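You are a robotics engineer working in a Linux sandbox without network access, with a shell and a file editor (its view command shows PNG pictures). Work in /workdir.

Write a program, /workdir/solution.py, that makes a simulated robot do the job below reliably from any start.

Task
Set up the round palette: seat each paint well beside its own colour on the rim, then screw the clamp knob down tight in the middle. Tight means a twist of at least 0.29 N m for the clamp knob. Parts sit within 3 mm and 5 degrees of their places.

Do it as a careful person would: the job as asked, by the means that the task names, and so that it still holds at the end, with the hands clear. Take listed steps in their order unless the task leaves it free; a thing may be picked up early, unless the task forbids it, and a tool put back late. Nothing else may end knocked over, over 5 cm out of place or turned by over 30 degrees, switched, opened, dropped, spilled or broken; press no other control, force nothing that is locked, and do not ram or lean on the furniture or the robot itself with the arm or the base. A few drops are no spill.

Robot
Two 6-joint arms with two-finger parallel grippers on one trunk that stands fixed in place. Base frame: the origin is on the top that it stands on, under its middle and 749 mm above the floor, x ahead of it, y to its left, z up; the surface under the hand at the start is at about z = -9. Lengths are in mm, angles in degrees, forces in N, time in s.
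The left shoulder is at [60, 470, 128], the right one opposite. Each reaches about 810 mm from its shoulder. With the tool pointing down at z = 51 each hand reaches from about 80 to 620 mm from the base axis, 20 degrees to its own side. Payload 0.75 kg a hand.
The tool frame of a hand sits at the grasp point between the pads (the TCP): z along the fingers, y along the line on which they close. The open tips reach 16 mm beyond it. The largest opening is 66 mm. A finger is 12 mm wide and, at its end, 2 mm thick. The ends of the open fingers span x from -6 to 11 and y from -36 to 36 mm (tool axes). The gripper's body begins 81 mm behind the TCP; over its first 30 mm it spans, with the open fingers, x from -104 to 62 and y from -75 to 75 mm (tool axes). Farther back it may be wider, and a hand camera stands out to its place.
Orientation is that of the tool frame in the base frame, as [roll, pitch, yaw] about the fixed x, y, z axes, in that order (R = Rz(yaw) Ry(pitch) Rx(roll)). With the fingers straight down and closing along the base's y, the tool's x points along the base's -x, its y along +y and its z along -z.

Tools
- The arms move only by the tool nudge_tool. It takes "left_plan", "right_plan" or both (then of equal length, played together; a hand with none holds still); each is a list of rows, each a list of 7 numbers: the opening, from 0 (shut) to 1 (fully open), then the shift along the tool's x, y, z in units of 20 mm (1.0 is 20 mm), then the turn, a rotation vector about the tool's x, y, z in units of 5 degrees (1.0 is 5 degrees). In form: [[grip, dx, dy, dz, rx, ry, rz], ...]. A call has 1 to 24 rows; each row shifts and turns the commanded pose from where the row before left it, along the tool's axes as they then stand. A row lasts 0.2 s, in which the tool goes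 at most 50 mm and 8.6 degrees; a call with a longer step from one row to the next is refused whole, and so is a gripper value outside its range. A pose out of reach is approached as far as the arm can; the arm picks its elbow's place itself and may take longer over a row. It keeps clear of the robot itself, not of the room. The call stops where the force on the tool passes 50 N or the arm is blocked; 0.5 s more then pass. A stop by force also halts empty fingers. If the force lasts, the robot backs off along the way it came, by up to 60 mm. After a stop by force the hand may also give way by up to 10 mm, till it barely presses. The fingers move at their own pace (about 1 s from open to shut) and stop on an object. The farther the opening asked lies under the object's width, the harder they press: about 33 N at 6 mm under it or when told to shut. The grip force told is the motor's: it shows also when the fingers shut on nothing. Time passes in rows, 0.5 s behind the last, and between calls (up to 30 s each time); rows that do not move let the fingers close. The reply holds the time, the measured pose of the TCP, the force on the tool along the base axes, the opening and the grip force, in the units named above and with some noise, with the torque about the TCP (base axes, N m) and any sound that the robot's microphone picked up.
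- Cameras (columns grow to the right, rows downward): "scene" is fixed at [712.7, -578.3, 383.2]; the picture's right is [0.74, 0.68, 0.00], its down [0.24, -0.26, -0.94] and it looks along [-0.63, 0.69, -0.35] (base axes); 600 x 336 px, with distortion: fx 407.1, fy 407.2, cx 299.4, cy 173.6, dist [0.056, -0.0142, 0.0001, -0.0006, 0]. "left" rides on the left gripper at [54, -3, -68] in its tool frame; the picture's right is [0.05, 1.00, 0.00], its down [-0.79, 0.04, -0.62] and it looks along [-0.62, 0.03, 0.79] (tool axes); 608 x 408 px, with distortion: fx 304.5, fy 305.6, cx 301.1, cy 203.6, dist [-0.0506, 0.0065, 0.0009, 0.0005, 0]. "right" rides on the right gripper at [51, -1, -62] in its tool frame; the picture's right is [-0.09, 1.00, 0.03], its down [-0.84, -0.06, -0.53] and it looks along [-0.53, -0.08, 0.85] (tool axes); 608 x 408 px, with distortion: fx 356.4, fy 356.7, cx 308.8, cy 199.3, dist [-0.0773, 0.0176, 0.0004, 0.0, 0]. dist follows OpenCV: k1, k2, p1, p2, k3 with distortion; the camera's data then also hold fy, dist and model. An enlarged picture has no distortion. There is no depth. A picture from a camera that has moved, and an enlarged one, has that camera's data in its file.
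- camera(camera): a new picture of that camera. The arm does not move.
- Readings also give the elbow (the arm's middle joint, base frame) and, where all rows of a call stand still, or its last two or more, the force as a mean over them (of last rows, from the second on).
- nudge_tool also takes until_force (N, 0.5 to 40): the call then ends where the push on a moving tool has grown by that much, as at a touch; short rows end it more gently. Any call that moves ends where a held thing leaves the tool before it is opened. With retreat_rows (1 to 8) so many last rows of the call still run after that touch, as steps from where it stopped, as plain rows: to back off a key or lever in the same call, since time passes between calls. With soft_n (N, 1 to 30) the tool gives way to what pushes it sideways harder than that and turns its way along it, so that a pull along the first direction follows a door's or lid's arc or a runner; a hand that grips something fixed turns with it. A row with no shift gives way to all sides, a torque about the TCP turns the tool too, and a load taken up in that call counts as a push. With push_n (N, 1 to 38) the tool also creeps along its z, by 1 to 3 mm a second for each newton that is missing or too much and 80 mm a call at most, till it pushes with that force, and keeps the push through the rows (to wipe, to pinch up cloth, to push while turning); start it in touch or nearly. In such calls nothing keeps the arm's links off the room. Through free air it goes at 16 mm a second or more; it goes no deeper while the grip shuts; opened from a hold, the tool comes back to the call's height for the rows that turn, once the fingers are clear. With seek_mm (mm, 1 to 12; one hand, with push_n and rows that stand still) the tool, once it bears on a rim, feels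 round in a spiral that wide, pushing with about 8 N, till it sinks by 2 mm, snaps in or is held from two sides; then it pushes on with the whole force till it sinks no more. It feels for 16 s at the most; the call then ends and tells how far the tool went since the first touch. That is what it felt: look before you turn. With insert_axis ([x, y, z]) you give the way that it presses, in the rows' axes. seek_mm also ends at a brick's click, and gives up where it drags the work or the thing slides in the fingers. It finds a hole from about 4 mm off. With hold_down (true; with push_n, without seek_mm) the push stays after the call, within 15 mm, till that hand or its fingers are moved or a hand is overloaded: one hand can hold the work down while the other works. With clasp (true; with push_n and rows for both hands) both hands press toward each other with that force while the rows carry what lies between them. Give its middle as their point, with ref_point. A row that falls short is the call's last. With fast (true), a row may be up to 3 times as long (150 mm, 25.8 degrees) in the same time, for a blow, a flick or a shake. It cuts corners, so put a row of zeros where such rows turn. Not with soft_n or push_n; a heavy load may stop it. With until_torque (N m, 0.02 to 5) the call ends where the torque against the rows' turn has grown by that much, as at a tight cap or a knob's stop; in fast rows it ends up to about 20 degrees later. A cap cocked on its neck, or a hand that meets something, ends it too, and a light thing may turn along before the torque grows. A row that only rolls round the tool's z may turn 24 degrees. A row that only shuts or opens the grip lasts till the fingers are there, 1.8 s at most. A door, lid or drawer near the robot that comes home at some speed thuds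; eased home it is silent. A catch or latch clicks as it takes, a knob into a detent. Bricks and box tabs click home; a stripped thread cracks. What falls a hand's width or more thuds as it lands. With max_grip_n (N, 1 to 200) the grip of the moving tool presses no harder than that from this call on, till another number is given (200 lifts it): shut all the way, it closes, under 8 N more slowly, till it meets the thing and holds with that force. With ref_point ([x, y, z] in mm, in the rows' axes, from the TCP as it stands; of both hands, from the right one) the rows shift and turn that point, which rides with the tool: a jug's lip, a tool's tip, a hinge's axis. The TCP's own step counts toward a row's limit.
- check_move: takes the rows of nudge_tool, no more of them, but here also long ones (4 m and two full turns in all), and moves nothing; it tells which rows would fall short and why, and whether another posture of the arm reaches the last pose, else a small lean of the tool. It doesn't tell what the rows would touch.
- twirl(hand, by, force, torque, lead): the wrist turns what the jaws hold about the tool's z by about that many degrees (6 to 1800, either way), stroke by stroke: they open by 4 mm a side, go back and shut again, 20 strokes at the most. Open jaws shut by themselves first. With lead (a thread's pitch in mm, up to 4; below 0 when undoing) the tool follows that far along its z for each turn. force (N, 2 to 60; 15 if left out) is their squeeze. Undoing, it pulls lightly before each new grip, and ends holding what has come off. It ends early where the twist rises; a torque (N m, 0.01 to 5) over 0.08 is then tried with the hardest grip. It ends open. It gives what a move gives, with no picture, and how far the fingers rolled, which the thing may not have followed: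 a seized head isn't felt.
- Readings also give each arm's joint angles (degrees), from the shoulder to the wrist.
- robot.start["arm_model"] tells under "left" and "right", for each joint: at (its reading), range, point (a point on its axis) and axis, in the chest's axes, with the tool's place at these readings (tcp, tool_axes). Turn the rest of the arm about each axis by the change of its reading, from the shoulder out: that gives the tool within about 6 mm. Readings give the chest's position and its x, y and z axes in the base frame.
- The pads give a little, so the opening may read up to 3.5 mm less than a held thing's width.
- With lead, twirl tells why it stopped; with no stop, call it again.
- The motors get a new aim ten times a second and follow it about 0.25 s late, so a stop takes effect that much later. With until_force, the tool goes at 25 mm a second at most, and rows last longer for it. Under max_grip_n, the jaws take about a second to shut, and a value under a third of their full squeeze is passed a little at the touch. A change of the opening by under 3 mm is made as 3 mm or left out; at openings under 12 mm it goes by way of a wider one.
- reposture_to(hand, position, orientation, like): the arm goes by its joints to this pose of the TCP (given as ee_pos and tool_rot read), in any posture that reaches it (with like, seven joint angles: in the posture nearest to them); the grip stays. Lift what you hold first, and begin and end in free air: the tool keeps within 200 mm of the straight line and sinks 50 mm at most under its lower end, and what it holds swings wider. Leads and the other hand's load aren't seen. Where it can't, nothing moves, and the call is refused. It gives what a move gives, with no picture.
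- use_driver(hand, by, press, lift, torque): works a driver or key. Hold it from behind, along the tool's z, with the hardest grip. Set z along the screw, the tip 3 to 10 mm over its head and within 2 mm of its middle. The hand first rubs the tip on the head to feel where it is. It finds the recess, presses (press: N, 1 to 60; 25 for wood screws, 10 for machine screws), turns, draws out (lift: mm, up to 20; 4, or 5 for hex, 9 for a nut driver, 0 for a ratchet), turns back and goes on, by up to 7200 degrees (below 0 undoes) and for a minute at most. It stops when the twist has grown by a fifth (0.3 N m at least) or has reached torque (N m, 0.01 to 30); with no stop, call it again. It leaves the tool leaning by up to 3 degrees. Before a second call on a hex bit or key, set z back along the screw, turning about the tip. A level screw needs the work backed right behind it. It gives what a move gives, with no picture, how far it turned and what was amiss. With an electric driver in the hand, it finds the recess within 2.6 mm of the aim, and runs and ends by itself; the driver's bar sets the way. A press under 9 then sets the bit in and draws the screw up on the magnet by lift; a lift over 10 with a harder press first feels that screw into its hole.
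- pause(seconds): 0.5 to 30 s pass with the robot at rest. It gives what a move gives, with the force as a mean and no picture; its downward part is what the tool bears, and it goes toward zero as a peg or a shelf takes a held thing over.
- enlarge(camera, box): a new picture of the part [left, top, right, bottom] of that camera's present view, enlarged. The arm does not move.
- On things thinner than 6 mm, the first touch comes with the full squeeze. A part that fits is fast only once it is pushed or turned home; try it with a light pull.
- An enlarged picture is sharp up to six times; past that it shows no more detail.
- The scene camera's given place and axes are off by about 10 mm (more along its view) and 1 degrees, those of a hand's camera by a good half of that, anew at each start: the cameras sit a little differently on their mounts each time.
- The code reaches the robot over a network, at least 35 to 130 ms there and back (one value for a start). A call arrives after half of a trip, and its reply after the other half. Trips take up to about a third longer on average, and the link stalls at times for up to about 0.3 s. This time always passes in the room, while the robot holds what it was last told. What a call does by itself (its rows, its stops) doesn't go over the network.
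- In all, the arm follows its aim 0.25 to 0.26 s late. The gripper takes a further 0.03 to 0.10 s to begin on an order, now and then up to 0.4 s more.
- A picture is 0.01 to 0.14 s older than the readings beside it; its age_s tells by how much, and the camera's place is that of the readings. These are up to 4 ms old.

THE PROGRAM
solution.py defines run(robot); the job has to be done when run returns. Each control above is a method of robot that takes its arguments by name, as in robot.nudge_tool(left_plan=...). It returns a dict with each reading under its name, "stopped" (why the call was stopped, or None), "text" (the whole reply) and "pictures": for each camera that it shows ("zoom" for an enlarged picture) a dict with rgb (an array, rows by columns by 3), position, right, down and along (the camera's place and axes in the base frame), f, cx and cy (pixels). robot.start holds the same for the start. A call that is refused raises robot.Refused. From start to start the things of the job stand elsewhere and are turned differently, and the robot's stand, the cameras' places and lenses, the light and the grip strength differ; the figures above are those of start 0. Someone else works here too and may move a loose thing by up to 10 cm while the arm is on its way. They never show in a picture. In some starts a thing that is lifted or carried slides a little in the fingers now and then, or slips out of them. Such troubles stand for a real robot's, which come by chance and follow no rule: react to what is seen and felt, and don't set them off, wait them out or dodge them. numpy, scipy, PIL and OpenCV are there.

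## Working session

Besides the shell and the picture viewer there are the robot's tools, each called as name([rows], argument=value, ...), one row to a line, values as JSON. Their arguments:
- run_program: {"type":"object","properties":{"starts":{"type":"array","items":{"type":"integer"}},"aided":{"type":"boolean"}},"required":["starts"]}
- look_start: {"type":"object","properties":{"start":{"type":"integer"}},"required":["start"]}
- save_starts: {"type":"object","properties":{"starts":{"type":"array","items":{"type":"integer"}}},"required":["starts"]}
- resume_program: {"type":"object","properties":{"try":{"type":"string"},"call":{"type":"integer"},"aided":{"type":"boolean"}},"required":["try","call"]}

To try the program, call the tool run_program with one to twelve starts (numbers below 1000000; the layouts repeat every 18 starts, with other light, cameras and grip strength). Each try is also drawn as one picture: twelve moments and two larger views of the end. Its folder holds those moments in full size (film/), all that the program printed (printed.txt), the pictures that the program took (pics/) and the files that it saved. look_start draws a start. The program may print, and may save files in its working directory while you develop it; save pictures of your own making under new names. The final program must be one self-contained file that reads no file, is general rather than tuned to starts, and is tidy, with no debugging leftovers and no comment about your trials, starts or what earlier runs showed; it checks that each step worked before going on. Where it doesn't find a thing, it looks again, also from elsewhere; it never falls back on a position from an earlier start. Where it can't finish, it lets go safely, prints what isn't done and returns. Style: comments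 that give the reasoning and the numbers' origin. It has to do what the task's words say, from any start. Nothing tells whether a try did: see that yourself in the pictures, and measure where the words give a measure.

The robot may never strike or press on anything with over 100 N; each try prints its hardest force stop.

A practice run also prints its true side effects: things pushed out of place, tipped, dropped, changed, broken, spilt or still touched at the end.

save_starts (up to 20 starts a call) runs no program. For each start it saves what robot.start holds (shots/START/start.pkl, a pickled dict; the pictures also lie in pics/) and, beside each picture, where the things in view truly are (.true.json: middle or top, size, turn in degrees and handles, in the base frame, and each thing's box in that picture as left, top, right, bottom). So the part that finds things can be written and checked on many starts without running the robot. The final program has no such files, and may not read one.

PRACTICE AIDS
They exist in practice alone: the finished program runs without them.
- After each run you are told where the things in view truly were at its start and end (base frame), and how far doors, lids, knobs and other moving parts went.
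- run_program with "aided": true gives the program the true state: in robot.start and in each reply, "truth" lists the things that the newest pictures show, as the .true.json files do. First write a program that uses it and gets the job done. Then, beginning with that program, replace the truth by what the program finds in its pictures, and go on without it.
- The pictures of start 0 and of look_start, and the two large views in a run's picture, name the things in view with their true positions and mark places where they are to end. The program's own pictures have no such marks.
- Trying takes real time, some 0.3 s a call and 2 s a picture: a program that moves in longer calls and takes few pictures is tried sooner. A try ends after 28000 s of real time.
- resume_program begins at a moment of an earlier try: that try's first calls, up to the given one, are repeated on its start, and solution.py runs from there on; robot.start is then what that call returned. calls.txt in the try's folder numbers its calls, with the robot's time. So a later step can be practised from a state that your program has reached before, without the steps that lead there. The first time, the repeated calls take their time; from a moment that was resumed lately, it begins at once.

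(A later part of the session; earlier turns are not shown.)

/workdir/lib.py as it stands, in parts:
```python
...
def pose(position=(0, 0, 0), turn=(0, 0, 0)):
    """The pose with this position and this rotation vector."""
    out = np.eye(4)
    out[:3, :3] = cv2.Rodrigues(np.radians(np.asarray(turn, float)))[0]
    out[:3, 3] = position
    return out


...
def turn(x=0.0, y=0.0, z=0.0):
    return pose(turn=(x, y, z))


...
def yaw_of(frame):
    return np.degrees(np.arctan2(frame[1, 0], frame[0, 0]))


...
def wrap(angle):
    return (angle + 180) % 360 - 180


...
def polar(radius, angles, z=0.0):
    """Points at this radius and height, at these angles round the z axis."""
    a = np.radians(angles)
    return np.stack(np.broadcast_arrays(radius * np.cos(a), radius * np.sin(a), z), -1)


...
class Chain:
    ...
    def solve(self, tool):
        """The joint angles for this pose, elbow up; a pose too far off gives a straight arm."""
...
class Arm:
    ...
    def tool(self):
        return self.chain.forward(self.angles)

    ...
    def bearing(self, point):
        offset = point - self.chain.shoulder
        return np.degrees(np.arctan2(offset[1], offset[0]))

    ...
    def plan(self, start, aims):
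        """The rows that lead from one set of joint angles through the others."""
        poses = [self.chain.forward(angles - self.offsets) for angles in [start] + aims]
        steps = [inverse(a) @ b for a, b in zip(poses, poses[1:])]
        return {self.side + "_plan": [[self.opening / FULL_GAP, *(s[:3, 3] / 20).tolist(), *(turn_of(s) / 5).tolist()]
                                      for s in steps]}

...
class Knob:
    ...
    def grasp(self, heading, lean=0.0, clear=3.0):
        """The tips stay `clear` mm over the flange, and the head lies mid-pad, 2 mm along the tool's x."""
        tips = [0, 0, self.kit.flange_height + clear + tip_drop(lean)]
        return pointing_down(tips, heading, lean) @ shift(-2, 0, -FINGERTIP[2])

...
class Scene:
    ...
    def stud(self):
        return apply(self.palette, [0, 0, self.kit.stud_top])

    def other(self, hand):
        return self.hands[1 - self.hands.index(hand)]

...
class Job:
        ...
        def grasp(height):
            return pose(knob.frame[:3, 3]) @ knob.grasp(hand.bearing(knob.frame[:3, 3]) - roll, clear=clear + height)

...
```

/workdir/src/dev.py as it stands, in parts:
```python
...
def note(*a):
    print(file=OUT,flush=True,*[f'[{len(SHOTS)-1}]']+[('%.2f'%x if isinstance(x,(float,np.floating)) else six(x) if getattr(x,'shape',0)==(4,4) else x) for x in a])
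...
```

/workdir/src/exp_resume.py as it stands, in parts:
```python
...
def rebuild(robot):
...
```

```bash
cd /workdir && cat src/a_head.py src/b_arm.py src/f_hand.py
```

```text
"""Set up the round palette: seat the six paint wells, then screw the clamp knob tight."""
import collections
import contextlib
import copy
import functools
import itertools

import cv2
import numpy as np
from scipy.optimize import least_squares, linear_sum_assignment
from scipy.signal import fftconvolve
from scipy.spatial.transform import Rotation

SIDES = ("left", "right")


class Trouble(Exception):
    """A step did not work; the message says what was seen or felt."""


# ------------------------------------------------------------------------------------------
# Poses: 4 x 4 matrices, lengths in mm, angles in degrees
# ------------------------------------------------------------------------------------------

def pose(position=(0, 0, 0), turn=(0, 0, 0)):
    """The pose with this position and this rotation vector."""
    out = np.eye(4)
    out[:3, :3] = cv2.Rodrigues(np.radians(np.asarray(turn, float)))[0]
    out[:3, 3] = position
    return out


def shift(x=0.0, y=0.0, z=0.0):
    return pose((x, y, z))


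def turn(x=0.0, y=0.0, z=0.0):
    return pose(turn=(x, y, z))


def inverse(frame):
    return np.linalg.inv(frame)


def turn_of(frame):
    return Rotation.from_matrix(frame[:3, :3]).as_rotvec(degrees=True)


def parts_of(frame):
    return np.r_[frame[:3, 3], turn_of(frame)]


def yaw_of(frame):
    return np.degrees(np.arctan2(frame[1, 0], frame[0, 0]))


def tilt_of(frame):
    return np.degrees(np.arccos(np.clip(frame[2, 2], -1, 1)))


def apply(frame, points):
    return np.asarray(points, float) @ frame[:3, :3].T + frame[:3, 3]


def wrap(angle):
    return (angle + 180) % 360 - 180


def length(vector):
    return np.linalg.norm(vector, axis=-1)


def distance(frame, other):
    """How far apart two poses are, seen from above."""
    return length(frame[:2, 3] - other[:2, 3])


def polar(radius, angles, z=0.0):
    """Points at this radius and height, at these angles round the z axis."""
    a = np.radians(angles)
    return np.stack(np.broadcast_arrays(radius * np.cos(a), radius * np.sin(a), z), -1)


def level(frame):
    """The same place and yaw, without the tilt."""
    return pose(frame[:3, 3], (0, 0, yaw_of(frame)))
# ------------------------------------------------------------------------------------------
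# The arms
# ------------------------------------------------------------------------------------------

JOINTS = [0, 1, 3, 4, 5, 6]     # the third of the seven readings is a dummy
FULL_GAP = 66.0
# Friction lets each joint trail its command by about this many degrees, either way
# (half the motion that the joint readings lose when a joint reverses).
DEAD_BAND = np.array([0.27, 0.6, 0.42, 0.12, 0.12, 0.32])
# Boxes in the tool's frame: the gripper's body, and the fingers with what they carry.
GRIPPER = np.array([[-104, -75, -111], [62, 75, -81]])
FINGERS = np.array([[-35, -35, -81], [35, 35, 20]])
# The mast that stands at the origin and leans back, as a row of balls: x, y, z and radius.
MAST = np.array([[0, 0, 10, 48], [0, 0, 65, 32], [-5, 0, 105, 20], [-20, 0, 150, 28], [-40, 0, 220, 45]])
# Walls may stand just past the table's far edge and just outside the arms' feet (|x|, |y|).
WORK_SPACE = np.array([655.0, 580.0])


class Chain:
    """Kinematics of one arm: a waist, two links in a plane, and a roll-pitch-roll wrist."""

    def __init__(self, model, chest):
        self.points = np.array(model["point"])[JOINTS] + chest
        self.axes = np.array(model["axis"])[JOINTS]
        self.limits = np.array(model["range"])[JOINTS]
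        self.tool = pose(np.array(model["tcp"]) + chest, turn_of(np.array(model["tool_axes"]).T))
        # Restate the model at zero readings, where the arm points straight up.
        links = self.links(-np.array(model["at"])[JOINTS])
        self.points = np.array([apply(f, p) for f, p in zip(links, self.points)])
        self.axes = np.round([f[:3, :3] @ a for f, a in zip(links, self.axes)])
        self.tool = links[-1] @ self.tool
        self.signs = self.axes.sum(1)
        self.shoulder = self.points[1]
        self.upper = self.points[2] - self.points[1]
        self.fore = self.points[4] - self.points[2]
        self.wrist = apply(inverse(self.tool), self.points[4])

    def links(self, angles):
        frames, frame = [], np.eye(4)
        for point, axis, angle in zip(self.points, self.axes, angles):
            joint = pose(turn=axis * angle)
            joint[:3, 3] = point - joint[:3, :3] @ point
            frame = frame @ joint
            frames.append(frame)
        return frames

    def forward(self, angles):
        return self.links(angles)[-1] @ self.tool

    def spare(self, tool):
        """How many mm the arm could still stretch at this pose of the tool."""
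        return length(self.upper) + length(self.fore) - length(apply(tool, self.wrist) - self.shoulder)

    def solve(self, tool):
        """The joint angles for this pose, elbow up; a pose too far off gives a straight arm."""
        to_wrist = apply(tool, self.wrist) - self.shoulder
        a, b, c = length(self.upper), length(self.fore), length(to_wrist)
        bend = np.arccos(np.clip((c * c - a * a - b * b) / (2 * a * b), -1, 1))
        slope = (np.arctan2(length(to_wrist[:2]), to_wrist[2])
                 - np.arctan2(b * np.sin(bend), a + b * np.cos(bend)))
        upper_rest, fore_rest = (np.arctan2(v[0], v[2]) for v in (self.upper, self.fore))
        waist, shoulder, elbow = np.degrees(
            [np.arctan2(to_wrist[1], to_wrist[0]), slope - upper_rest, bend + upper_rest - fore_rest])
        rest = turn(y=-shoulder - elbow) @ turn(z=-waist) @ tool @ inverse(self.tool)
        wrist = Rotation.from_matrix(rest[:3, :3]).as_euler("ZYZ", degrees=True)
        return np.r_[waist, shoulder, elbow, wrist] * self.signs


def pointing_down(position, heading, lean=0.0):
    """A tool pose with its camera on the side away from the heading, leaning about its y."""
    return pose(position) @ turn(z=heading) @ turn(y=180 + lean)


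def mast_clearance(tool):
    balls = apply(inverse(tool), MAST[:, :3])
    return min(np.min(length(balls - np.clip(balls, *box)) - MAST[:, 3]) for box in (GRIPPER, FINGERS))


def gripper_corners(tool):
    return apply(tool, list(itertools.product(*GRIPPER.T)))


def blend(start, end, part):
    """The pose this part of the straight way from start to end."""
    out = start @ pose(turn=part * turn_of(inverse(start) @ end))
    out[:3, 3] += part * (end[:3, 3] - start[:3, 3])
    return out


class Arm:
    """One arm. Its poses and angles are the readings, corrected by the joints' zero errors."""

    def __init__(self, robot, side):
        self.robot, self.side = robot, side
        self.outward = 1 if side == "left" else -1
        self.chain = Chain(robot.start["arm_model"][side], np.array(robot.start["chest position"]))
        self.offsets = np.zeros(6)      # true angle less reading, found by the camera
        self.slack = np.zeros(6)        # how far each joint's command leads its reading
        self.opening = FULL_GAP
        self.read(robot.start)

    @property
    def angles(self):
        return self.readings + self.offsets

    @property
    def tool(self):
        return self.chain.forward(self.angles)

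    def read(self, reply):
        rotation = Rotation.from_euler("xyz", reply[self.side + "_tool_rot"], degrees=True)
        self.readings = self.chain.solve(pose(reply[self.side + "_ee_pos"], rotation.as_rotvec(degrees=True)))
        self.gap = reply[self.side + "_finger_gap"]
        self.force = np.array(reply[self.side + "_ft_force"])
        self.twist = reply[self.side + "_wrist_torque"][2]
        self.reply = reply

    def bearing(self, point):
        offset = point - self.chain.shoulder
        return np.degrees(np.arctan2(offset[1], offset[0]))

    def station(self, radius, inward, z, twist=0.0, lean=0.0):
        """A pose this far from the shoulder, swung this many degrees from ahead to the middle."""
        bearing = -self.outward * inward
        return pointing_down(self.chain.shoulder * [1, 1, 0] + polar(radius, bearing, z),
                             bearing - self.outward * twist, lean)

    def reaches(self, tool, margin=1.0):
        """Whether the pose is in reach and inside the work space, with a margin for corrections."""
        angles = self.chain.solve(tool)
        elbow = apply(self.chain.links(angles)[1], self.chain.shoulder + self.chain.upper * [0, 0, 1])
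        body = np.r_[gripper_corners(tool), [elbow]]
        room = np.minimum(angles - self.offsets - self.chain.limits[:, 0],
                          self.chain.limits[:, 1] - angles + self.offsets)
        return bool(self.chain.spare(tool) > 2 + 8 * margin and angles[4] > 15 and room.min() > 1 + 4 * margin
                    and np.all(np.abs(body[:, :2]) < WORK_SPACE - 8 * margin) and mast_clearance(tool) > 5 * margin)

    def strain(self, tool):
        """How awkward a pose is. A nearly straight arm holds its height badly."""
        return (max(0, 40 - self.chain.spare(tool)) + max(0, 30 - mast_clearance(tool))
                + abs(self.chain.solve(tool)[5]) / 40)

    def plan(self, start, aims):
        """The rows that lead from one set of joint angles through the others."""
        poses = [self.chain.forward(angles - self.offsets) for angles in [start] + aims]
        steps = [inverse(a) @ b for a, b in zip(poses, poses[1:])]
        return {self.side + "_plan": [[self.opening / FULL_GAP, *(s[:3, 3] / 20).tolist(), *(turn_of(s) / 5).tolist()]
                                      for s in steps]}

    def allows(self, poses):
        """Whether the robot finds this way in reach and clear of itself."""
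        some = poses[::-(1 + len(poses) // 24)][::-1]
        reply = self.robot.check_move(**self.plan(self.angles + self.slack, [self.chain.solve(p) for p in some]))
        return "every row is in reach" in reply["text"]

    def follow(self, poses, touch=False, **options):
        """Go through the poses, leading each joint by its dead band. Tells why it stopped.

        Rows count from the measured pose, which makes up for the arm's sag. Where the move may end
        in a touch, what it falls short is a push instead, and the next move takes that back.
        """
        if np.any(np.abs(self.slack) > 2 * DEAD_BAND + 0.3):
            poses = [self.tool] + poses
        for first in range(0, len(poses), 24):
            before, slack, last, aims = self.angles, self.slack.clip(-DEAD_BAND, DEAD_BAND), self.angles, []
            for target in poses[first:first + 24]:
                angles = self.chain.solve(target)
                moves = np.abs(angles - last) > 0.04        # less is noise of the readings
                slack = np.where(moves, np.sign(angles - last) * DEAD_BAND, slack)
                last = np.where(moves, angles, last)
                aims.append(last + slack)
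            self.read(self.robot.nudge_tool(**self.plan(before + self.slack, aims), **options))
            MOVES.append((self.side, before, self.slack, slack, last, self.angles, len(aims), self.force, self.opening))  #D
            self.slack = aims[-1] - self.angles
            if not touch:       # a joint that has just moved sits at the end of its dead band
                self.slack = np.where(np.abs(self.angles - before) > 0.12, slack, self.slack.clip(-DEAD_BAND, DEAD_BAND))
            if self.reply["stopped"]:
                self.slack = np.zeros(6)
                return self.reply["stopped"]
        return None

    def straight(self, start, end, step=30.0):
        count = int(np.ceil(max(length(end[:3, 3] - start[:3, 3]) / step,
                                length(turn_of(inverse(start) @ end)) / 5.5, 1)))
        return [blend(start, end, (k + 1) / count) for k in range(count)]

    def swing(self, start, end, step=30.0):
        """Poses on an arc round the waist; the wrist rolls the way that its range allows."""
        def describe(tool):
            offset = tool[:3, 3] - self.chain.shoulder
            bearing = np.degrees(np.arctan2(offset[1], offset[0]))
            axis = turn(z=-bearing)[:3, :3] @ tool[:3, 2]
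            lean = np.cross([0, 0, -1], axis)
            lean *= np.degrees(np.arccos(min(1.0, -axis[2]))) / (length(lean) + 1e-9)
            roll = yaw_of(pose(turn=-lean) @ turn(z=-bearing) @ tool @ turn(y=180))
            joint = -self.chain.signs[5] * self.chain.solve(tool)[5]
            return np.r_[length(offset[:2]), bearing, offset[2], lean, joint + wrap(roll - joint)]

        def build(v):
            return (pose(self.chain.shoulder + polar(*v[:3])) @ turn(z=v[1]) @ pose(turn=v[3:6])
                    @ turn(z=v[6]) @ turn(y=180))

        a, b = describe(start), describe(end)
        fine = [build(a + (b - a) * part) for part in np.linspace(0, 1, 9)]
        steps = [inverse(p) @ q for p, q in zip(fine, fine[1:])]
        count = int(np.ceil(8 * max(max(length(s[:3, 3]) / step, length(turn_of(s)) / 6.5) for s in steps)))
        return [build(a + (b - a) * (k + 1) / count) for k in range(count)]

    def grip(self, opening):
        self.opening = opening
        self.step(1)

    def step(self, rows, roll=0.0, **options):
        """Plain rows that keep the command, and so any push, but for a roll about the tool's z."""
        row = [self.opening / FULL_GAP, 0, 0, 0, 0, 0, roll / 5]
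        self.read(self.robot.nudge_tool(**{self.side + "_plan": [row] * rows}, **options))
# ------------------------------------------------------------------------------------------
# A hand with its camera
# ------------------------------------------------------------------------------------------

Shot = collections.namedtuple("Shot", "hand picture readings gap")


def camera_pose(picture):
    axes = np.array([picture["right"], picture["down"], picture["along"]]).T
    return pose(picture["position"], turn_of(axes))


class Hand(Arm):
    def __init__(self, robot, side):
        super().__init__(robot, side)
        self.given_mount = self.mount = inverse(self.tool) @ camera_pose(robot.start["pictures"][side])
        self.cruise = 150.0     # the least height at which the tool travels; lowered once the table is known

    def shoot(self):
        picture = self.robot.camera(camera=self.side)["pictures"][self.side]
        # The arm creeps a little after a move; the camera's given place tells where it is by now.
        self.readings = self.chain.solve(camera_pose(picture) @ inverse(self.given_mount))
        picture["index"] = len(SHOTS); SHOTS.append(dict(side=self.side, readings=self.readings, gap=self.gap, tool=self.tool, mount=self.mount, png=cv2.imencode(".png", picture["rgb"])[1], pic={k: v for k, v in picture.items() if k != "rgb"}))  #D
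        return Shot(self, picture, self.readings, self.gap)

    def view(self, shot):
        tool = self.chain.forward(shot.readings + self.offsets)
        return View(shot.picture, tool @ self.mount).without(*(apply(tool, b) for b in finger_bodies(shot.gap)))

    def look(self):
        return self.view(self.shoot())

    def find_mount(self, shots):
        """Measure where the camera really sits, from the shot that shows the fingers best."""
        fits = [View(shot.picture, self.given_mount).fit(finger_edges(shot.gap), np.eye(4), (6, 6, 6, 0.3, 0.3, 0.3),
                                                        (20, 14, 8, 4, 2, 1)) for shot in shots]
        best = max(fits, key=lambda found: found.support)
        note("mount", self.side, best.frame, np.array([f.support for f in fits]) * 10)  #D
        if best.support < 0.6:
            raise Trouble(f"the {self.side} camera does not show its fingers")
        self.mount = inverse(best.frame) @ self.given_mount

    def viewpoint(self, point, height, twist=0.0, back=0.0):
        """A pose over the point, or as near as the arm reaches; the camera looks ahead of the fingers."""
        bearing = self.bearing(point)
        poses = (pointing_down(point + polar(-short, bearing, height) - polar(back, bearing + twist), bearing + twist)
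                 for short in range(0, 250, 10))
        return next(filter(self.reaches, poses), None)

    def shots_from(self, poses):
        """A shot from each of the poses that the arm can get to."""
        for target in poses:
            way = target is not None and self.route(target)
            if way:
                self.opening = FULL_GAP
                self.go(way)
                yield self.shoot()

    def above(self, tool):
        """The pose at cruising height over this one, drawn in if the arm is too short for that."""
        tool = shift(z=max(0, self.cruise - tool[2, 3])) @ tool
        return pose(polar(1.3 * min(0, self.chain.spare(tool) - 5), self.bearing(tool[:3, 3]))) @ tool

    def route(self, target):
        """A way to the target that passes over everything on the table, or None."""
        start = self.tool
        first, last = self.above(start), self.above(target)
        for stops in ([first, last], [first, self.station(330, 45, max(first[2, 3], last[2, 3])), last]):
            poses = (self.straight(start, first) + sum(map(self.swing, stops, stops[1:]), [])
                     + self.straight(last, target, 20))
            if min(map(mast_clearance, poses)) >= min(0, mast_clearance(start)) and self.allows(poses):
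                return poses
        return None

    def go(self, poses, touch=False):
        stopped = self.follow(poses, touch) if poses else "there is no clear way"
        if stopped:
            raise Trouble(f"the {self.side} arm did not get there: {stopped}")

    def travel(self, target):
        self.go(self.route(target))

    def move(self, target, step=10.0, touch=False):
        self.go(self.straight(self.tool, target, step), touch)

    def lower(self, target):
        """Come down to a pose. No joint reverses on the last 4 mm, which is then good to about 1 mm."""
        self.move(shift(z=4) @ target, 5)
        self.move(target, 3, touch=True)

    def rise(self, height):
        self.move(shift(z=height) @ self.tool, 6)

    def park(self):
        """Out of the other arm's way, on this arm's own side."""
        home = self.station(260, 10, 250)
        if length(self.tool[:3, 3] - home[:3, 3]) > 30:
            self.travel(home)


def calibrate(hands, sightings):
    """Find the joints' zero errors and the kit's size from fits of a 190 mm palette to several shots.

    With the right values, every shot shows the palette level and in one place. Gives its pose, its
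    size, and the scatter that is left as a multiple of the fits' own.
    """
    def seen(shot, in_camera, v):
        scaled = pose(in_camera[:3, 3] * v[12], turn_of(in_camera))
        offsets = v[:12].reshape(2, 6)[hands.index(shot.hand)]
        return shot.hand.chain.forward(shot.readings + offsets) @ shot.hand.mount @ scaled

    def errors(v):
        out = [v[:12] / np.tile([1, 0.6, 0.6, 2.7, 1.3, 2.4], 2)]      # the wrist's zeros are the least sure
        for shot, in_camera in sightings:
            error = inverse(pose(v[13:16], (0, 0, v[16]))) @ seen(shot, in_camera, v)
            error = error @ turn(z=-60 * round(yaw_of(error) / 60))     # the pockets are all alike
            out.append(parts_of(error) / [0.5, 0.5, length(in_camera[:3, 3]) / 200, 0.35, 0.35, 0.35])
        return np.concatenate(out)

    start = np.r_[np.zeros(12), 1.0]
    first = seen(*sightings[0], start)
    best = least_squares(errors, np.r_[start, first[:3, 3], yaw_of(first)], x_scale="jac")
    for hand, offsets in zip(hands, best.x[:12].reshape(2, 6)):
        hand.offsets = offsets
    return pose(best.x[13:16], (0, 0, best.x[16])), best.x[12], np.std(best.fun[12:])
```

```bash
cd /workdir && cat src/g_things.py src/h_scene.py src/d_shapes.py src/dev.py build.py resume.py src/exp_resume.py src/exp_undo2.py
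```

```text
# ------------------------------------------------------------------------------------------
# The loose parts: how each is seen and gripped
# ------------------------------------------------------------------------------------------

# The tool's pose in the thing's frame, and how much less welcome it is than the best grasp.
Grasp = collections.namedtuple("Grasp", "tool cost")


def tip_drop(lean):
    """How far a leaning fingertip's corner lies below its middle; the tip is 10.4 mm wide."""
    return 5.2 * abs(np.sin(np.radians(lean)))


class Well:
    """A paint well. Seated wells leave no room between them, so it is pinched by one wall."""

    opening, release = 22.0, 16.0       # the gap on the way to the wall, and on letting go
    widths = (0.8, 7.0)                 # the gap reads within these while the wall is held

    def __init__(self, kit, frame, colour):
        self.kit, self.colour = kit, colour
        self.frame = self.origin = frame
        self.height, self.body, self.outline = kit.well_height, kit.well_body, kit.well_strip.points
        self.name = "a well"
        self.home = self.pocket = None      # the pocket where it belongs, and the one it sits in

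    def grasps(self):
        """The curved wall is free in any pocket. A side wall and a lean serve to reach farther."""
        corners = self.kit.corners
        walls = ((corners[3], 90, 0), (corners[:2].mean(0), -30, 25), (corners[-2:].mean(0), 30, 25))
        for (point, heading, cost), flip, lean in itertools.product(walls, (0, 180), (0, 12, -12, 22, -22, 32, -32)):
            depth = self.kit.paint_depth - 2 - tip_drop(lean)       # the tips stay 2 mm over the paint
            yield Grasp(pointing_down(point - [0, 0, depth], heading + flip, lean) @ pose(-FINGERTIP), cost + abs(lean))

    def fit(self, view, guess, spread, pivot=np.eye(4)):
        found = fit_well(view, self.kit, guess, spread, pivot)
        mark(view, self.kit.well(view.eye(found.frame)), found)  #D
        if found.support > 0.7:
            self.colour += well_tint(view, self.kit, found.frame)
        return found

    def hue_error(self, colour):
        return np.abs(np.angle(colour / self.colour, deg=True))

    def resembles(self, rgb):
        return np.minimum(np.abs(chroma(rgb + 10)), 0.6) * (self.hue_error(chroma(rgb)) < 20)

    def find(self, view, around, half):
        """What may be this well, the likeliest first: by its hue and by where it was last seen."""
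        wells = sorted(find_wells(view, self.kit, around, half),
                       key=lambda w: self.hue_error(w[1]) + min(distance(w[0].frame, self.frame) / 3, 10))
        return [found for found, colour in wells if self.hue_error(colour) < 20]


class Knob:
    """The clamp knob, gripped across its head."""

    name = "the clamp knob"
    opening, release = 50.0, 42.0

    def __init__(self, kit, frame):
        self.kit, self.height = kit, 0.0
        self.frame = self.origin = frame
        self.widths = (2 * kit.head_radius - 8, 2 * kit.head_radius + 4)
        angles = np.arange(0, 360, 15)
        self.outline = polar(kit.head_radius, angles, kit.knob_height)
        self.body = np.r_[polar(kit.flange_radius, angles), self.outline]

    def grasp(self, heading, lean=0.0, clear=3.0):
        """The tips stay `clear` mm over the flange, and the head lies mid-pad, 2 mm along the tool's x."""
        tips = [0, 0, self.kit.flange_height + clear + tip_drop(lean)]
        return pointing_down(tips, heading, lean) @ shift(-2, 0, -FINGERTIP[2])

    def grasps(self):
        for heading, lean in itertools.product(range(0, 360, 30), (0, 12, -12, 22, -22, 32, -32)):
            yield Grasp(self.grasp(heading, lean), 2 * abs(lean))

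    def fit(self, view, guess, spread, pivot=np.eye(4)):
        found = fit_knob(view, self.kit, guess, spread, pivot)
        mark(view, self.kit.knob(view.eye(found.frame)), found)  #D
        return found

    def resembles(self, rgb):
        return np.exp(-rgb.max(-1) / 50)

    def find(self, view, around, half):
        return find_knobs(view, self.kit, around, half)


def find_askew(view, thing, around, half):
    """A thing that has fallen on or against something, the best fit first.

    Wherever its colour shows, it is sought at several heights and on planes of several slopes.
    """
    grid = plan_grid(around, int(half / 4), 4)
    likeness = cv2.GaussianBlur(thing.resembles(view.sample(view.rgb, grid)) * view.sample(view.clear, grid), (0, 0), 3)
    slopes = np.r_[np.zeros((1, 3)), polar(18, range(0, 360, 60)), polar(36, range(0, 360, 36))]
    fits = []
    for _ in range(3):
        i, j = np.unravel_index(likeness.argmax(), likeness.shape)
        cv2.circle(likeness, (int(j), int(i)), 9, 0, -1)
        ray = view.frame[:3, 3] - grid[i, j]
        for height, slope in itertools.product((4, 19, 34), slopes):
            plane = pose(grid[i, j] + ray * height / ray[2], slope)
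            fits += [thing.fit(view, plane @ found.frame, (4, 4, 4, 5, 5, 4))
                     for found in thing.find(view.relative_to(plane), np.zeros(3), 18)]
    return sorted((found for found in fits if found.support > 0.7), key=lambda found: -found.support * found.shown)
# ------------------------------------------------------------------------------------------
# Keeping track of what is where
# ------------------------------------------------------------------------------------------

# Stations (radius, swing to the middle, twist) from which the two cameras cover all that the arms
# reach, and further ones for when something is missed.
SURVEY = [(230, 15, 0), (230, 30, 45), (380, 15, 45), (380, 45, 120), (340, 72, 0)]
SECOND_SURVEY = [(260, 30, 120), (320, 45, 0), (320, 45, -45), (260, 45, -120), (300, 10, -45), (430, 50, 0)]
TABLE = -9.0        # the table's height as the task gives it, good to a centimetre
TRAY = 6.0          # how much higher a thing stands on a tray


class Scene:
    def __init__(self, hands):
        self.hands = hands
        self.kit, self.table = Kit(), TABLE
        self.palette = self.knob = None
        self.pockets = None     # for each paint, the pocket beside its colour
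        self.wells = []

    @property
    def things(self):
        return self.wells + [self.knob]

    def seat(self, pocket):
        return self.palette @ self.kit.seat(pocket)

    def stud(self):
        return apply(self.palette, [0, 0, self.kit.stud_top])

    def other(self, hand):
        return self.hands[1 - self.hands.index(hand)]

    def use(self, hand):
        """Give this hand the table to itself."""
        self.other(hand).park()
        return hand

    def ground(self, view):
        """Where the camera's axis meets the level midway between table and trays."""
        place, axis = view.frame[:3, 3], view.frame[:3, 2]
        return place + axis * (self.table + TRAY / 2 - place[2]) / axis[2]

    def tour(self, hand, stations):
        return self.use(hand).shots_from([hand.station(radius, inward, 300, twist, 12)
                                          for radius, inward, twist in stations])

    def survey(self):
        """Find everything, and measure the cameras' and the arms' errors on the way."""
        shots = []
        for hand in self.hands:
            own = list(self.tour(hand, SURVEY))
            hand.find_mount(own)
            shots += own
        for stations in (SECOND_SURVEY, SURVEY, None):
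            try:
                if self.palette is None:
                    self.measure_palette(shots)
                return self.find_parts([shot.hand.view(shot) for shot in shots])
            except Trouble as trouble:
                if not stations:
                    raise
                print(f"Looking again: {trouble}")
                shots += [shot for hand in self.hands for shot in self.tour(hand, stations)]

    def measure_palette(self, shots):
        """Look at the palette from four postures of each arm: that tells its size and calibrates them."""
        rim = np.array([0, 0, self.kit.rim_height])
        views = (shot.hand.view(shot) for shot in shots[::-1])
        fits = (find_palette(view, self.kit, self.ground(view) + rim, 330) for view in views)
        found = next((found for found in fits if found and found.shown > 0.5), None)
        if not found:
            raise Trouble("the palette is not to be seen")
        sightings = []
        for hand in self.hands[::-1]:
            middle = np.r_[found.frame[:2, 3], self.table] + rim
            postures = ((200, 0, 30), (110, 90, 0), (70, -20, 0), (110, -90, 0), (150, 45, 30), (150, -45, 30))
            own = []
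            for shot in self.use(hand).shots_from(hand.viewpoint(middle, *posture) for posture in postures):
                view = hand.view(shot)
                again = find_palette(view, self.kit, middle, 150)
                if again:
                    mark(view, self.kit.palette, again)  #D
                    found, middle[:2] = again, again.frame[:2, 3]
                    own.append((shot, inverse(view.frame) @ found.frame))
                if len(own) == 4:
                    break
            if len(own) < 3:
                raise Trouble(f"the {hand.side} camera made out the palette only {len(own)} times")
            sightings += own
        palette, size, scatter = calibrate(self.hands, sightings)
        note("calibrated", len(sightings), palette, size * 190, scatter, self.hands[0].offsets, self.hands[1].offsets)  #D
        if scatter > 2.5:
            for hand in self.hands:
                hand.offsets = np.zeros(6)
            raise Trouble("the pictures do not agree on where the palette is")
        self.palette, self.kit = palette, Kit(size)
        self.table = palette[2, 3] - self.kit.rim_height
        for hand in self.hands:
            hand.cruise = self.stud()[2] + 46       # a held well passes 15 mm over the stud
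        # Glare can wash out a patch of the rim, so the colour wheel is read as a whole.
        tints = sum(rim_tints(shot.hand.view(shot), self.kit, palette) for shot, _ in sightings)
        wheels = [(first + way * np.arange(6)) % 6 for first in range(6) for way in (1, -1)]
        self.pockets = min(wheels, key=lambda wheel: wheel_error(tints[wheel]))

    def find_parts(self, views):
        kit = self.kit
        wells = distinct([well for view in views
                          for well in find_wells(view, kit, self.ground(view) + [0, 0, kit.well_height], 330)])
        knobs = [knob for view in views for knob in find_knobs(view, kit, self.ground(view), 330)]
        for f, c in wells: note("well", f.frame, f.support, f.shown, np.angle(c, deg=True), abs(c))  #D
        for f, _ in distinct([(f, 0) for f in knobs]): note("knob", f.frame, f.support, f.shown)  #D
        if len(wells) < 6 or not knobs:
            raise Trouble(f"{len(wells)} of the six wells and {'the' if knobs else 'no'} knob were seen")
        chosen, _ = linear_sum_assignment([hue_errors(colour) - 40 * found.support * found.shown
                                           for found, colour in wells])
        self.wells = [Well(kit, level(wells[k][0].frame), wells[k][1]) for k in chosen]
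        self.knob = Knob(kit, level(max(knobs, key=lambda found: found.support * found.shown).frame))
        self.name_wells()

    def name_wells(self):
        """Each paint occurs once, so neighbouring hues are told apart by their order."""
        _, paints = linear_sum_assignment([hue_errors(well.colour) ** 2 for well in self.wells])
        for well, paint in zip(self.wells, paints):
            well.name, well.home = f"the {PAINTS[paint]} well", self.pockets[paint]

    def see_palette(self, view):
        """Bring the palette's pose up to date. Tells whether the view shows it."""
        kit = self.kit
        seated = [well for well in self.wells if well.pocket is not None]
        view = view.without(*(apply(thing.frame, thing.body) for thing in self.things
                              if thing not in seated and distance(thing.frame, self.palette) < kit.radius + 40))

        def fit(guess):     # seated wells hide the ribs, and stand in for them
            seats = [kit.seat(well.pocket) for well in seated]
            bare = view.without(*(apply(guess @ seat, kit.well_body) for seat in seats))
            edges = sum(map(kit.well_top[::3].moved, seats), kit.palette[bare.shows(apply(guess, kit.palette.points))])
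            return view.fit(edges, level(guess), (4, 4, 2, 0.5, 0.5, 2))

        found = fit(self.palette)
        note("  palette", inverse(level(self.palette)) @ found.frame, found.support, found.shown)  #D
        if found.support < 0.65:        # it may have been pushed or turned
            ring = view.fit(kit.ring, level(self.palette), (10, 10, 2, 0.5, 0.5, 0.1), (14, 8, 5, 3)).frame
            guesses = [ring @ turn(z=angle) for angle in range(-24, 25, 6)]
            anew = find_palette(view, kit, self.palette[:3, 3], 150)
            if anew:
                guesses.append(anew.frame)
            # All six pockets look alike, so the colours have to tell which is which.
            moved = max((fit(min((guess @ turn(z=angle) for angle in range(0, 360, 60)),
                                 key=lambda frame: wheel_error(rim_tints(view, kit, frame)[self.pockets])))
                         for guess in guesses), key=lambda other: other.support)
            note("  palette anew", inverse(level(self.palette)) @ moved.frame, moved.support, moved.shown)  #D
            if moved.support > found.support + 0.1:
                found = moved
        mark(view, kit.palette, found)  #D
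        if found.support < 0.4:
            return False
        self.palette = found.frame
        for well in seated:
            well.frame = self.seat(well.pocket)
        return True

    def views_of(self, point, height, back):
        """Views of a point from four sides, first by the hand that is nearer to it."""
        for hand in sorted(self.hands, key=lambda hand: length(point - hand.tool[:3, 3])):
            poses = (hand.viewpoint(point, height, twist, back) for twist in (0, 90, 160, -90))
            yield from map(hand.view, self.use(hand).shots_from(poses))

    def palette_views(self):
        return filter(self.see_palette, self.views_of(self.palette[:3, 3], 100, 35))

    def adopt(self, thing, fits):
        """Take the first of these fits that is not simply another thing. Tells whether there is one."""
        for found in fits:
            if all(length(found.frame[:3, 3] - other.frame[:3, 3]) > 18 for other in self.things if other is not thing):
                note("  spot", thing.name, inverse(thing.frame) @ found.frame, found.support, found.shown, len(fits))  #D
                # A small tilt is the fit's error: what stands on the table or a tray is level.
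                thing.frame = level(found.frame) if tilt_of(found.frame) < 6 else found.frame
                return True
        return False

    def spot(self, thing, view, around, half):
        """Bring a thing's pose up to date, if it shows in its old place or on the level round a point."""
        fits = thing.find(view, np.r_[around[:2], self.table + TRAY / 2 + thing.height], half)
        in_place = thing.fit(view, thing.frame, (6, 6, 4, 1, 1, 4))
        rivals = [found.support for found in fits if distance(found.frame, in_place.frame) < 20]
        if in_place.support > max(rivals, default=0.7) - 0.03 and in_place.shown > 0.5:
            fits.insert(0, in_place)
        return self.adopt(thing, fits)

    def search(self, thing):
        """Look for a thing round where it was last seen, then all over the table."""
        place = np.r_[thing.frame[:2, 3], self.table + thing.height]
        for view in self.views_of(place, 150, 20):
            known = [apply(other.frame, other.outline) for other in self.things
                     if other is not thing and distance(other.frame, thing.frame) < 200]
            if self.adopt(thing, find_askew(view.without(*known, margin=1), thing, place, 160)):
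                return
        for hand in self.hands:
            for view in map(hand.view, self.tour(hand, SURVEY + SECOND_SURVEY)):
                if self.spot(thing, view, self.ground(view), 330):
                    return
        raise Trouble(f"{thing.name} is nowhere to be seen right side up")

    def obstacles(self, thing):
        """Points along the tops of all the other things."""
        rim = polar(np.array([[0.77], [0.88], [1]]) * self.kit.radius, np.arange(0, 360, 4)).reshape(-1, 3)
        return np.concatenate([apply(other.frame, other.outline) for other in self.things if other is not thing]
                              + [apply(self.palette, rim), [self.stud()]])
# ------------------------------------------------------------------------------------------
# Shapes. The numbers are proportions measured in close pictures, for a palette 190 mm across;
# the kit's real size is measured anew and multiplies them all.
# ------------------------------------------------------------------------------------------

# A finger's outline from the hand camera, in the tool's frame with the jaws shut: down its near
# outer ridge, along the end of its tip, and up its far inner ridge.
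FINGER = np.array([[13.4, 13.9, -11.8], [8.5, 0, 16.2], [-1.9, -0.1, 16.2], [-13.5, 3.1, -15.8]])
FINGERTIP = np.array([3.3, 0.0, 16.2])      # the middle of the tip's end


def finger_edges(gap):
    edges = []
    for side in (-1, 1):
        ridge, near, far, back = (FINGER + [0, gap / 2, 0]) * [1, side, 1]
        edges += [Edges.line(ridge, near, 24, BRIGHT, across=[-1, 0, 0])[:-1],
                  Edges.line(near, far, 10, BRIGHT, across=[0, side, 0])[1:],
                  Edges.line(far, back, 24, BRIGHT, across=[0, side, 0])]
    return sum(edges[1:], edges[0])


def finger_bodies(gap):
    """Convex pieces that together cover the fingers as the hand camera sees them."""
    blade = np.r_[FINGER, [[15.5, 21, -26], [-22, 5, -40], [-22, 5, -55], [15, 25, -55]]]
    root = np.array([[14.5, 15, -22], [14.5, 29, -22], [19, 30, -35], [19, 30, -55], [-10, 15, -55]])
    return [(body + [0, gap / 2, 0]) * [1, side, 1] for side in (-1, 1) for body in (blade, root)]


class Kit:
    """The shapes of the palette, a well and the knob, at a given size.

    The palette's frame is at its middle, level with the rim, with a pocket along x. A well's is in
    the middle of its top, x towards the curved wall. The knob's is in the middle of its underside.
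    """

    def __init__(self, size=1.0):
        s = self.size = size
        self.radius, self.rim_height, self.pocket_depth = 95 * s, 24.7 * s, 8.7 * s
        self.stud_top = 23.4 * s
        self.well_height, self.wall, self.paint_depth = 22.2 * s, 3.2 * s, 9 * s
        self.seat_radius = 43.6 * s
        self.flange_radius, self.flange_height = 25.3 * s, 7 * s
        self.head_radius, self.knob_height = 14.6 * s, 22.4 * s

        # The printed ring is bright against the grey dish, and vivid against its white margin.
        angles = np.arange(2.0, 360, 4)
        painted = angles[np.abs((angles + 30) % 60 - 30) < 23]
        self.ring = (Edges.circle(70.7 * s, 0, angles, BRIGHT, -1) + Edges.circle(93.25 * s, 0, angles[::2], BRIGHT)
                     + Edges.circle(71.65 * s, 0, painted, VIVID, -1) + Edges.circle(92.6 * s, 0, painted, VIVID))
        ribs = [Edges.line(polar(22 * s, a, -1.2 * s), polar(66 * s, a, -1.2 * s), 10, BRIGHT, 2 * s)
                for a in range(30, 360, 60)]
        gaps = [Edges.line(polar(73 * s, a + k * 4.7), polar(91 * s, a + k * 4.7), 3, VIVID, across=polar(k, a - 90))
                for a in range(30, 360, 60) for k in (-1, 1)]
        self.palette = sum(ribs + gaps, self.ring + Edges.circle(11.6 * s, 9 * s, angles[::5], BRIGHT))

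        # The middle line of a well's wall, whose top is whiter than anything beside it.
        half = np.array([[-23.27, -7.73, 0], [15.93, -30.23, 0], [21.54, -15.5, 0]])
        self.corners = np.r_[half, [[23.27, 0, 0]], half[::-1] * [1, -1, 1]] * s
        strips = []
        for a, b in zip(self.corners, np.roll(self.corners, -1, 0)):
            inset = 2 * (b - a) / length(b - a)
            strips.append(Edges.line(a + inset, b - inset, int(length(b - a) / s / 2.5) - 1, WHITE, self.wall))
        self.well_strip = sum(strips[1:], strips[0])
        self.well_top = self.well_strip.beside(-self.wall / 2, WHITE, -1) + self.well_strip.beside(self.wall / 2, WHITE)
        self.well_body = np.r_[self.corners * 1.08, self.corners * 1.08 - [0, 0, self.well_height]]

    def seat(self, pocket):
        """A seated well's pose in the palette's frame."""
        return turn(z=60 * pocket) @ shift(self.seat_radius, 0, self.well_height - self.pocket_depth)

    def shows_in_well(self, points, eye, margin):
        """Which of these points inside a well its walls do not hide from the eye."""
        at_top = points + (eye - points) * points[:, 2:] / (points[:, 2:] - eye[2])
        beyond = np.einsum("pkd,kd->pk", at_top[:, None] - self.well_strip.points, self.well_strip.across)
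        return np.all(beyond < -self.wall / 2 - margin, axis=1)

    def paint(self, eye, grazing=0.0):
        """The paint's outline from this point of the well's frame: the near walls cut it off."""
        strip = self.well_strip
        behind = np.sum((strip.points - eye) * strip.across, 1) - self.wall / 2
        level_line = strip[behind > grazing * eye[2]].beside(-self.wall / 2, PURE, z=-self.paint_depth)
        return (strip[behind < 0].beside(-self.wall / 2 - 0.15, PURE)
                + level_line[self.shows_in_well(level_line.points, eye, 0)])

    def well(self, eye):
        # On a wall that is seen within 9 degrees of edge on, the paint's level merges with the wall's top.
        return self.paint(eye, grazing=0.15) + self.well_top

    def knob(self, eye):
        """The knob's dark outline as seen from this point of its own frame."""
        angles = np.arange(0.0, 360, 5)
        low, middle, high = 3 * self.size, 5 * self.size, self.knob_height
        near = polar(1, angles) @ eye > self.flange_radius      # there the flange's lower edge shows
        flange = Edges.circle(self.flange_radius, np.where(near, low, middle), angles, BRIGHT, -1)
        head = Edges.circle(self.head_radius, high, angles, BRIGHT, -1)

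        def radius_at(points, z):       # how far from the axis the line of sight passes at height z
            return length((eye + (points - eye) * ((z - eye[2]) / (points[:, 2] - eye[2]))[:, None])[:, :2])

        return (flange[np.minimum(radius_at(flange.points, high), radius_at(flange.points, high / 2))
                       > self.head_radius + 1]
                + head[radius_at(head.points, middle) > self.flange_radius + 1])
np.set_printoptions(suppress=True,linewidth=220,precision=1,floatmode='fixed')
import pickle
SHOTS=[];OUT=open('notes.txt','w')
def six(T): return np.r_[T[:3,3],turn_of(T)]
def note(*a):
    print(file=OUT,flush=True,*[f'[{len(SHOTS)-1}]']+[('%.2f'%x if isinstance(x,(float,np.floating)) else six(x) if getattr(x,'shape',0)==(4,4) else x) for x in a])
MARKS=[]
def mark(view,edges,fit):
    MARKS.append((getattr(view,'index',-1),view.project(apply(fit.frame,edges.points)).astype(np.float32)))
_run=run
LOG=[];MOVES=[]
class Spy:
    def __init__(s,r): s.r=r;s.start=r.start;s.Refused=r.Refused
    def __getattr__(s,n):
        def f(**k):
            o=getattr(s.r,n)(**k)
            if n not in('camera',): LOG.append((n,k,{a:b for a,b in o.items() if a!='pictures'},len(SHOTS)))
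            return o
        return f
def run(robot):
    try: _run(Spy(robot))
    except Trouble as e: print(e)
    finally: pickle.dump(dict(shots=SHOTS,marks=MARKS,log=LOG,moves=MOVES,start={k:v for k,v in robot.start.items() if k!='pictures'}),open('dbg.pkl','wb'))
#!/usr/bin/env python3
"""./build.py -> lib.py ; ./build.py dev -> solution.py with #D lines ; ./build.py final -> stripped ; ./build.py exp_x -> dev + src/exp_x.py"""
import sys,glob
parts=sorted(glob.glob('/workdir/src/[a-z]_*.py'))
txt='\n\n'.join(open(p).read() for p in parts)
open('/workdir/lib.py','w').write(txt)
for a in sys.argv[1:]:
    if a=='final': txt=''.join(l for l in txt.splitlines(True) if not l.rstrip().endswith('#D'))
    else: txt+='\n\n'+open(f'/workdir/src/{a}.py').read()
if len(sys.argv)>1: open('/workdir/solution.py','w').write(txt)
#!/usr/bin/env python3
"""./resume.py exp_x RUN:SHOT ... -> solution.py that rebuilds the job (all wells seated) ; prints the call numbers of those shots"""
import sys,re,subprocess
from dat import *
S=[]
for a in sys.argv[2:]:
    r,i=a.split(':');i=int(i);d=dbg(r)
    cams=[l.split()[0] for l in open(f'runs/{r}/calls.txt') if 'camera' in l]
    t=[float(l.split()[1]) for l in open(f'runs/{r}/calls.txt') if 'camera' in l][i]
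    print(r,'call',cams[i])
    st=dict(t=t,size=float(re.findall(r'calibrated \d+ \[.*?\] ([\d.]+)',d['txt'])[-1])/190,start={k:d['start'][k] for k in('arm_model','chest position')})
    for h in SIDES:
        s=[s for s in d['shots'] if s['side']==h][-1]
        c=Chain(d['start']['arm_model'][h],np.array(d['start']['chest position']))
        st[h]=dict(offsets=(c.solve(s['tool'])-s['readings']).tolist(),mount=s['mount'].tolist(),given=(inverse(c.forward(s['readings']))@camera_pose(s['pic'])).tolist())
    S.append(st)
subprocess.run(['./build.py','dev','exp_resume',sys.argv[1]])
open('solution.py','a').write('\nSTATES='+repr(S)+'\n')
def true(reply, name):
    return next((t for t in reply.get('truth', []) if t['name'] == name), None)
def rebuild(robot):
    now = robot.pause(seconds=0.5)
    st = min(STATES, key=lambda s: abs(s['t'] + 0.7 - now['time_s']))
    pics = {h: robot.camera(camera=h)['pictures'][h] for h in SIDES}
    scene_reply = robot.camera(camera='scene')
    robot.start = dict(now, pictures=pics, **st['start'])
    job = Job(robot); sc = job.scene
    for h in job.hands:
        h.offsets, h.mount, h.given_mount = (np.array(st[h.side][k]) for k in ('offsets', 'mount', 'given'))
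        h.opening = h.gap if h.gap > 33 else 0.0
    kit = sc.kit = Kit(st['size'])
    now = robot.pause(seconds=0.5)
    p, k = true(now, 'round palette'), true(now, 'clamp knob')
    sc.table = p['foot_top_z'][0]
    sc.palette = pose(p['centre'][:2] + [sc.table + kit.rim_height], (0, 0, p['yaw'] + 60))
    sc.pockets = np.array([0, 5, 4, 3, 2, 1])
    for paint, pocket in enumerate(sc.pockets):
        w = Well(kit, sc.seat(pocket), np.exp(1j * np.radians(HUES[paint]))); w.pocket = pocket; sc.wells.append(w)
    sc.name_wells()
    sc.knob = Knob(kit, pose(k['centre'][:2] + [k['foot_top_z'][0]]))
    for h in job.hands: h.cruise = sc.stud()[2] + 46
    job.hand = min(job.hands, key=lambda h: length(h.tool[:3, 3] - sc.knob.frame[:3, 3]))
    return job
def _run(robot):
    job = rebuild(robot); hand, sc = job.hand, job.scene
    def state():
        p, k = true(hand.reply, 'round palette'), true(hand.reply, 'clamp knob')
        return np.array([yaw_of(hand.tool), k['yaw'], p['yaw']])
    def series(tag, n, roll):
        rows = []
        for _ in range(n):
            hand.step(1, roll=roll); d = -wrap(state() - s0)
            rows.append([d[0], d[1] - d[2], d[2], hand.twist * 100, hand.gap * 10 % 100, hand.force[2]])
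        if n == 1: return note(tag, np.array(rows[0]))
        note(tag)
        for name, r in zip(('tool', 'knob', 'pal', 'twist', 'gap', 'fz'), np.array(rows).T): note('  %5s' % name, ' '.join('%4.0f' % x for x in r))
    roll = wrap(hand.bearing(sc.stud()) - yaw_of(hand.tool @ turn(y=180)))
    hand.grip(hand.opening); s0 = state()
    job.regrip(roll, 1); series('gripped', 1, 0)
    if sc.kit.size > 1.03:
        hand.step(8, push_n=12); series('pushed', 1, 0)
        series('tighten', 24, 2.5)
    series('undo', 22, -2.5)
```

View /workdir/runs/039_start13/both.png

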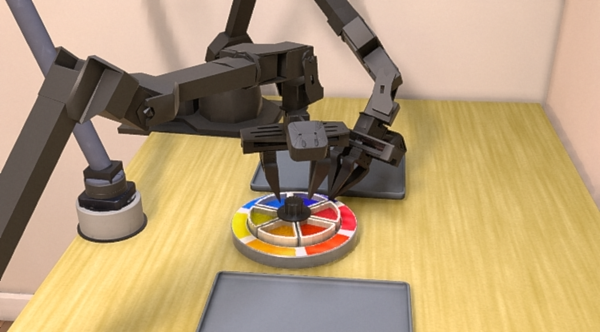

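```bash
cd /workdir && ls src runs/039_start13 runs/039_start13/film; cat runs/039_start13/notes.txt | head -50; tail -30 solution.py | cut -c1-220
```

```text
runs/039_start13:
both.png
calls.txt
dbg.pkl
film
film.png
notes.txt
pics
printed.txt
solution.py

runs/039_start13/film:
00_0s.png
01_28s.png
02_54s.png
03_96s.png
04_126s.png
05_162s.png
06_206s.png
07_260s.png
08_328s.png
09_420s.png
10_526s.png
11_599s.png

src:
a_head.py
b_arm.py
c_view.py
d_shapes.py
dev.py
e_find.py
exp_bare.py
exp_data.py
exp_joint.py
exp_long.py
exp_resume.py
exp_step.py
exp_twist.py
exp_undo.py
exp_undo2.py
f_hand.py
g_things.py
h_scene.py
i_job.py
[-1] away 7.19 roll now 132.98
[-1] [133 134 136 137 139 140 141 143 144 146 147 148 150 151 152 154 155 157 158 159 161 162 164 165] every row is in reach
[-1] [ 133  120  107   94   81   68   55   42   29   16    3  -10  -22  -35  -48  -61  -74  -87 -100 -113 -126 -139 -152 -165] every row is in reach
        h.opening = h.gap if h.gap > 33 else 0.0
    kit = sc.kit = Kit(st['size'])
    now = robot.pause(seconds=0.5)
    p, k = true(now, 'round palette'), true(now, 'clamp knob')
    sc.table = p['foot_top_z'][0]
    sc.palette = pose(p['centre'][:2] + [sc.table + kit.rim_height], (0, 0, p['yaw'] + 60))
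    sc.pockets = np.array([0, 5, 4, 3, 2, 1])
    for paint, pocket in enumerate(sc.pockets):
        w = Well(kit, sc.seat(pocket), np.exp(1j * np.radians(HUES[paint]))); w.pocket = pocket; sc.wells.append(w)
    sc.name_wells()
    sc.knob = Knob(kit, pose(k['centre'][:2] + [k['foot_top_z'][0]]))
    for h in job.hands: h.cruise = sc.stud()[2] + 46
    job.hand = min(job.hands, key=lambda h: length(h.tool[:3, 3] - sc.knob.frame[:3, 3]))
    return job


def _run(robot):
    job = rebuild(robot); hand, sc = job.hand, job.scene
    knob = sc.knob; holder = sc.other(hand)
    away = wrap(hand.bearing(sc.stud()) - np.degrees(np.arctan2(*(holder.tool[:2, 3] - sc.stud()[:2])[::-1])))
    now = wrap(hand.bearing(sc.stud()) - yaw_of(hand.tool @ turn(y=180)))
    note('away', away, 'roll now', now)
    for end in (165, -165):
        rolls = np.linspace(now, end, 24)
        poses = [pose(knob.frame[:3, 3]) @ knob.grasp(hand.bearing(knob.frame[:3, 3]) - r, clear=0) for r in rolls]
        note(rolls.round().astype(int), robot.check_move(**hand.plan(hand.angles, [hand.chain.solve(p) for p in poses]))['text'][:400])
    for box in ([200, 40, 440, 230],):
        cv2.imwrite('both.png', robot.enlarge(camera='scene', box=box)['pictures']['zoom']['rgb'][..., ::-1])

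STATES=[{'t': 583.6, 'size': 0.9841052631578947, 'start': {'arm_model': {'left': {'at': [40.71, 7.97, 0.0, 79.36, 0.01, 94.08, 40.43], 'range': [[-175.0, 175.0], [-104.0, 70.0], [0.0, 0.0], [2.0, 178.0], [-175.0, 175.0],
```

```bash
cd /workdir && cat > src/exp_clear.py <<'EOF'
def _run(robot):
    job = rebuild(robot); hand, sc = job.hand, job.scene
    knob = sc.knob; holder = sc.other(hand)
    hb = np.degrees(np.arctan2(*(holder.tool[:2, 3] - sc.stud()[:2])[::-1]))
    away = wrap(hand.bearing(sc.stud()) - hb)
    now = wrap(hand.bearing(sc.stud()) - yaw_of(hand.tool @ turn(y=180)))
    note('away', away, 'roll now', now)
    for r in (130, 90, 45, 0, -45, -90):
        base = pose(knob.frame[:3, 3]) @ knob.grasp(hand.bearing(knob.frame[:3, 3]) - (away + r), clear=0)
        pre = [pose(knob.frame[:3, 3]) @ knob.grasp(hand.bearing(knob.frame[:3, 3]) - x, clear=0) for x in np.linspace(now, away + r, 4)]
        poses = pre + [pose(polar(d, hb)) @ base for d in range(5, 105, 5)]
        note(r, robot.check_move(**hand.plan(hand.angles, [hand.chain.solve(p) for p in poses]))['text'][:500])
EOF
./resume.py exp_clear 024_start13:$(grep -n "" runs/024_start13/notes.txt | grep regrip | tail -3 | head -1 | sed 's/.*\[\([0-9]*\)\] .*regrip.*/\1/') ; grep -E "hold|regrip|TWIST" runs/024_start13/notes.txt | tail
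```

```text
024_start13 call 429
[94]   hold left 57.02 13 [-5.8  8.6 18.2] [0.3 0.2 0.1 0.2 0.9 0.3]
[95]   regrip right 28.50 [1.5 3.3 0.4] 9.94
[95]   TWIST 10 0.14 [23.7 23.7 27.7 29.7 35.7 33.7 31.7 32.7 29.7 26.7 21.7 25.7] 29.00 [-4.2 -9.7  5.7]
[96]   regrip right 29.00 [ 2.3  5.4 -0.8] 10.29
[96]   TWIST 18 0.14 [-1.3 -2.3  3.7  4.7  4.7 16.7 17.7 24.7 33.7 26.7 22.7 -4.3] 27.80 [-3.6 -9.4  8.9]
[97]   regrip right 29.00 [ 6.2 12.6 -0.4] 10.24
[97]   TWIST 24 0.14 [36.7 33.7 24.7 38.7 33.7 24.7 21.7  6.7 24.7 33.7 33.7 36.7] 28.20 [-2.3 -8.6 21.6]
[98]   regrip right 28.60 [ 4.6  8.4 -0.3] 10.34
[98]   TWIST 28 0.14 [55.7 66.7 61.7] 28.50 [ -6.8 -17.5  22.6]
[100]   regrip right 28.30 [1.4 4.1 2.8] 9.90
```

```bash
cd /workdir && ./resume.py exp_clear 024_start13:95 024_start2:95 024_start9:95; grep -c . runs/024_start{2,7,9}/notes.txt; for s in 2 7 9; do grep -E "hold" runs/024_start$s/notes.txt | tail -1; done
```

```text
024_start13 call 387
runs/024_start2/notes.txt:236
runs/024_start7/notes.txt:266
runs/024_start9/notes.txt:247
[89]   hold right 306.69 11 [ 0.3 -5.0 15.9] [-0.3  1.2 -0.9 -0.4  0.8  0.1]
[116]   hold left 52.25 13 [-4.6  8.7 19.0] [ 0.9 -0.8  1.3  0.4  1.6  0.2]
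[94]   hold right 317.19 11 [-0.6 -7.6 17.8] [ 1.9  1.8 -0.6 -0.6  1.2 -0.4]Traceback (most recent call last):
  File "/workdir/./resume.py", line 9, in <module>
    t=[float(l.split()[1]) for l in open(f'runs/{r}/calls.txt') if 'camera' in l][i]
      ~~~~~~~~~~~~~~~~~~~~~~~~~~~~~~~~~~~~~~~~~~~~~~~~~~~~~~~~~~~~~~~~~~~~~~~~~~~^^^
IndexError: list index out of range
```

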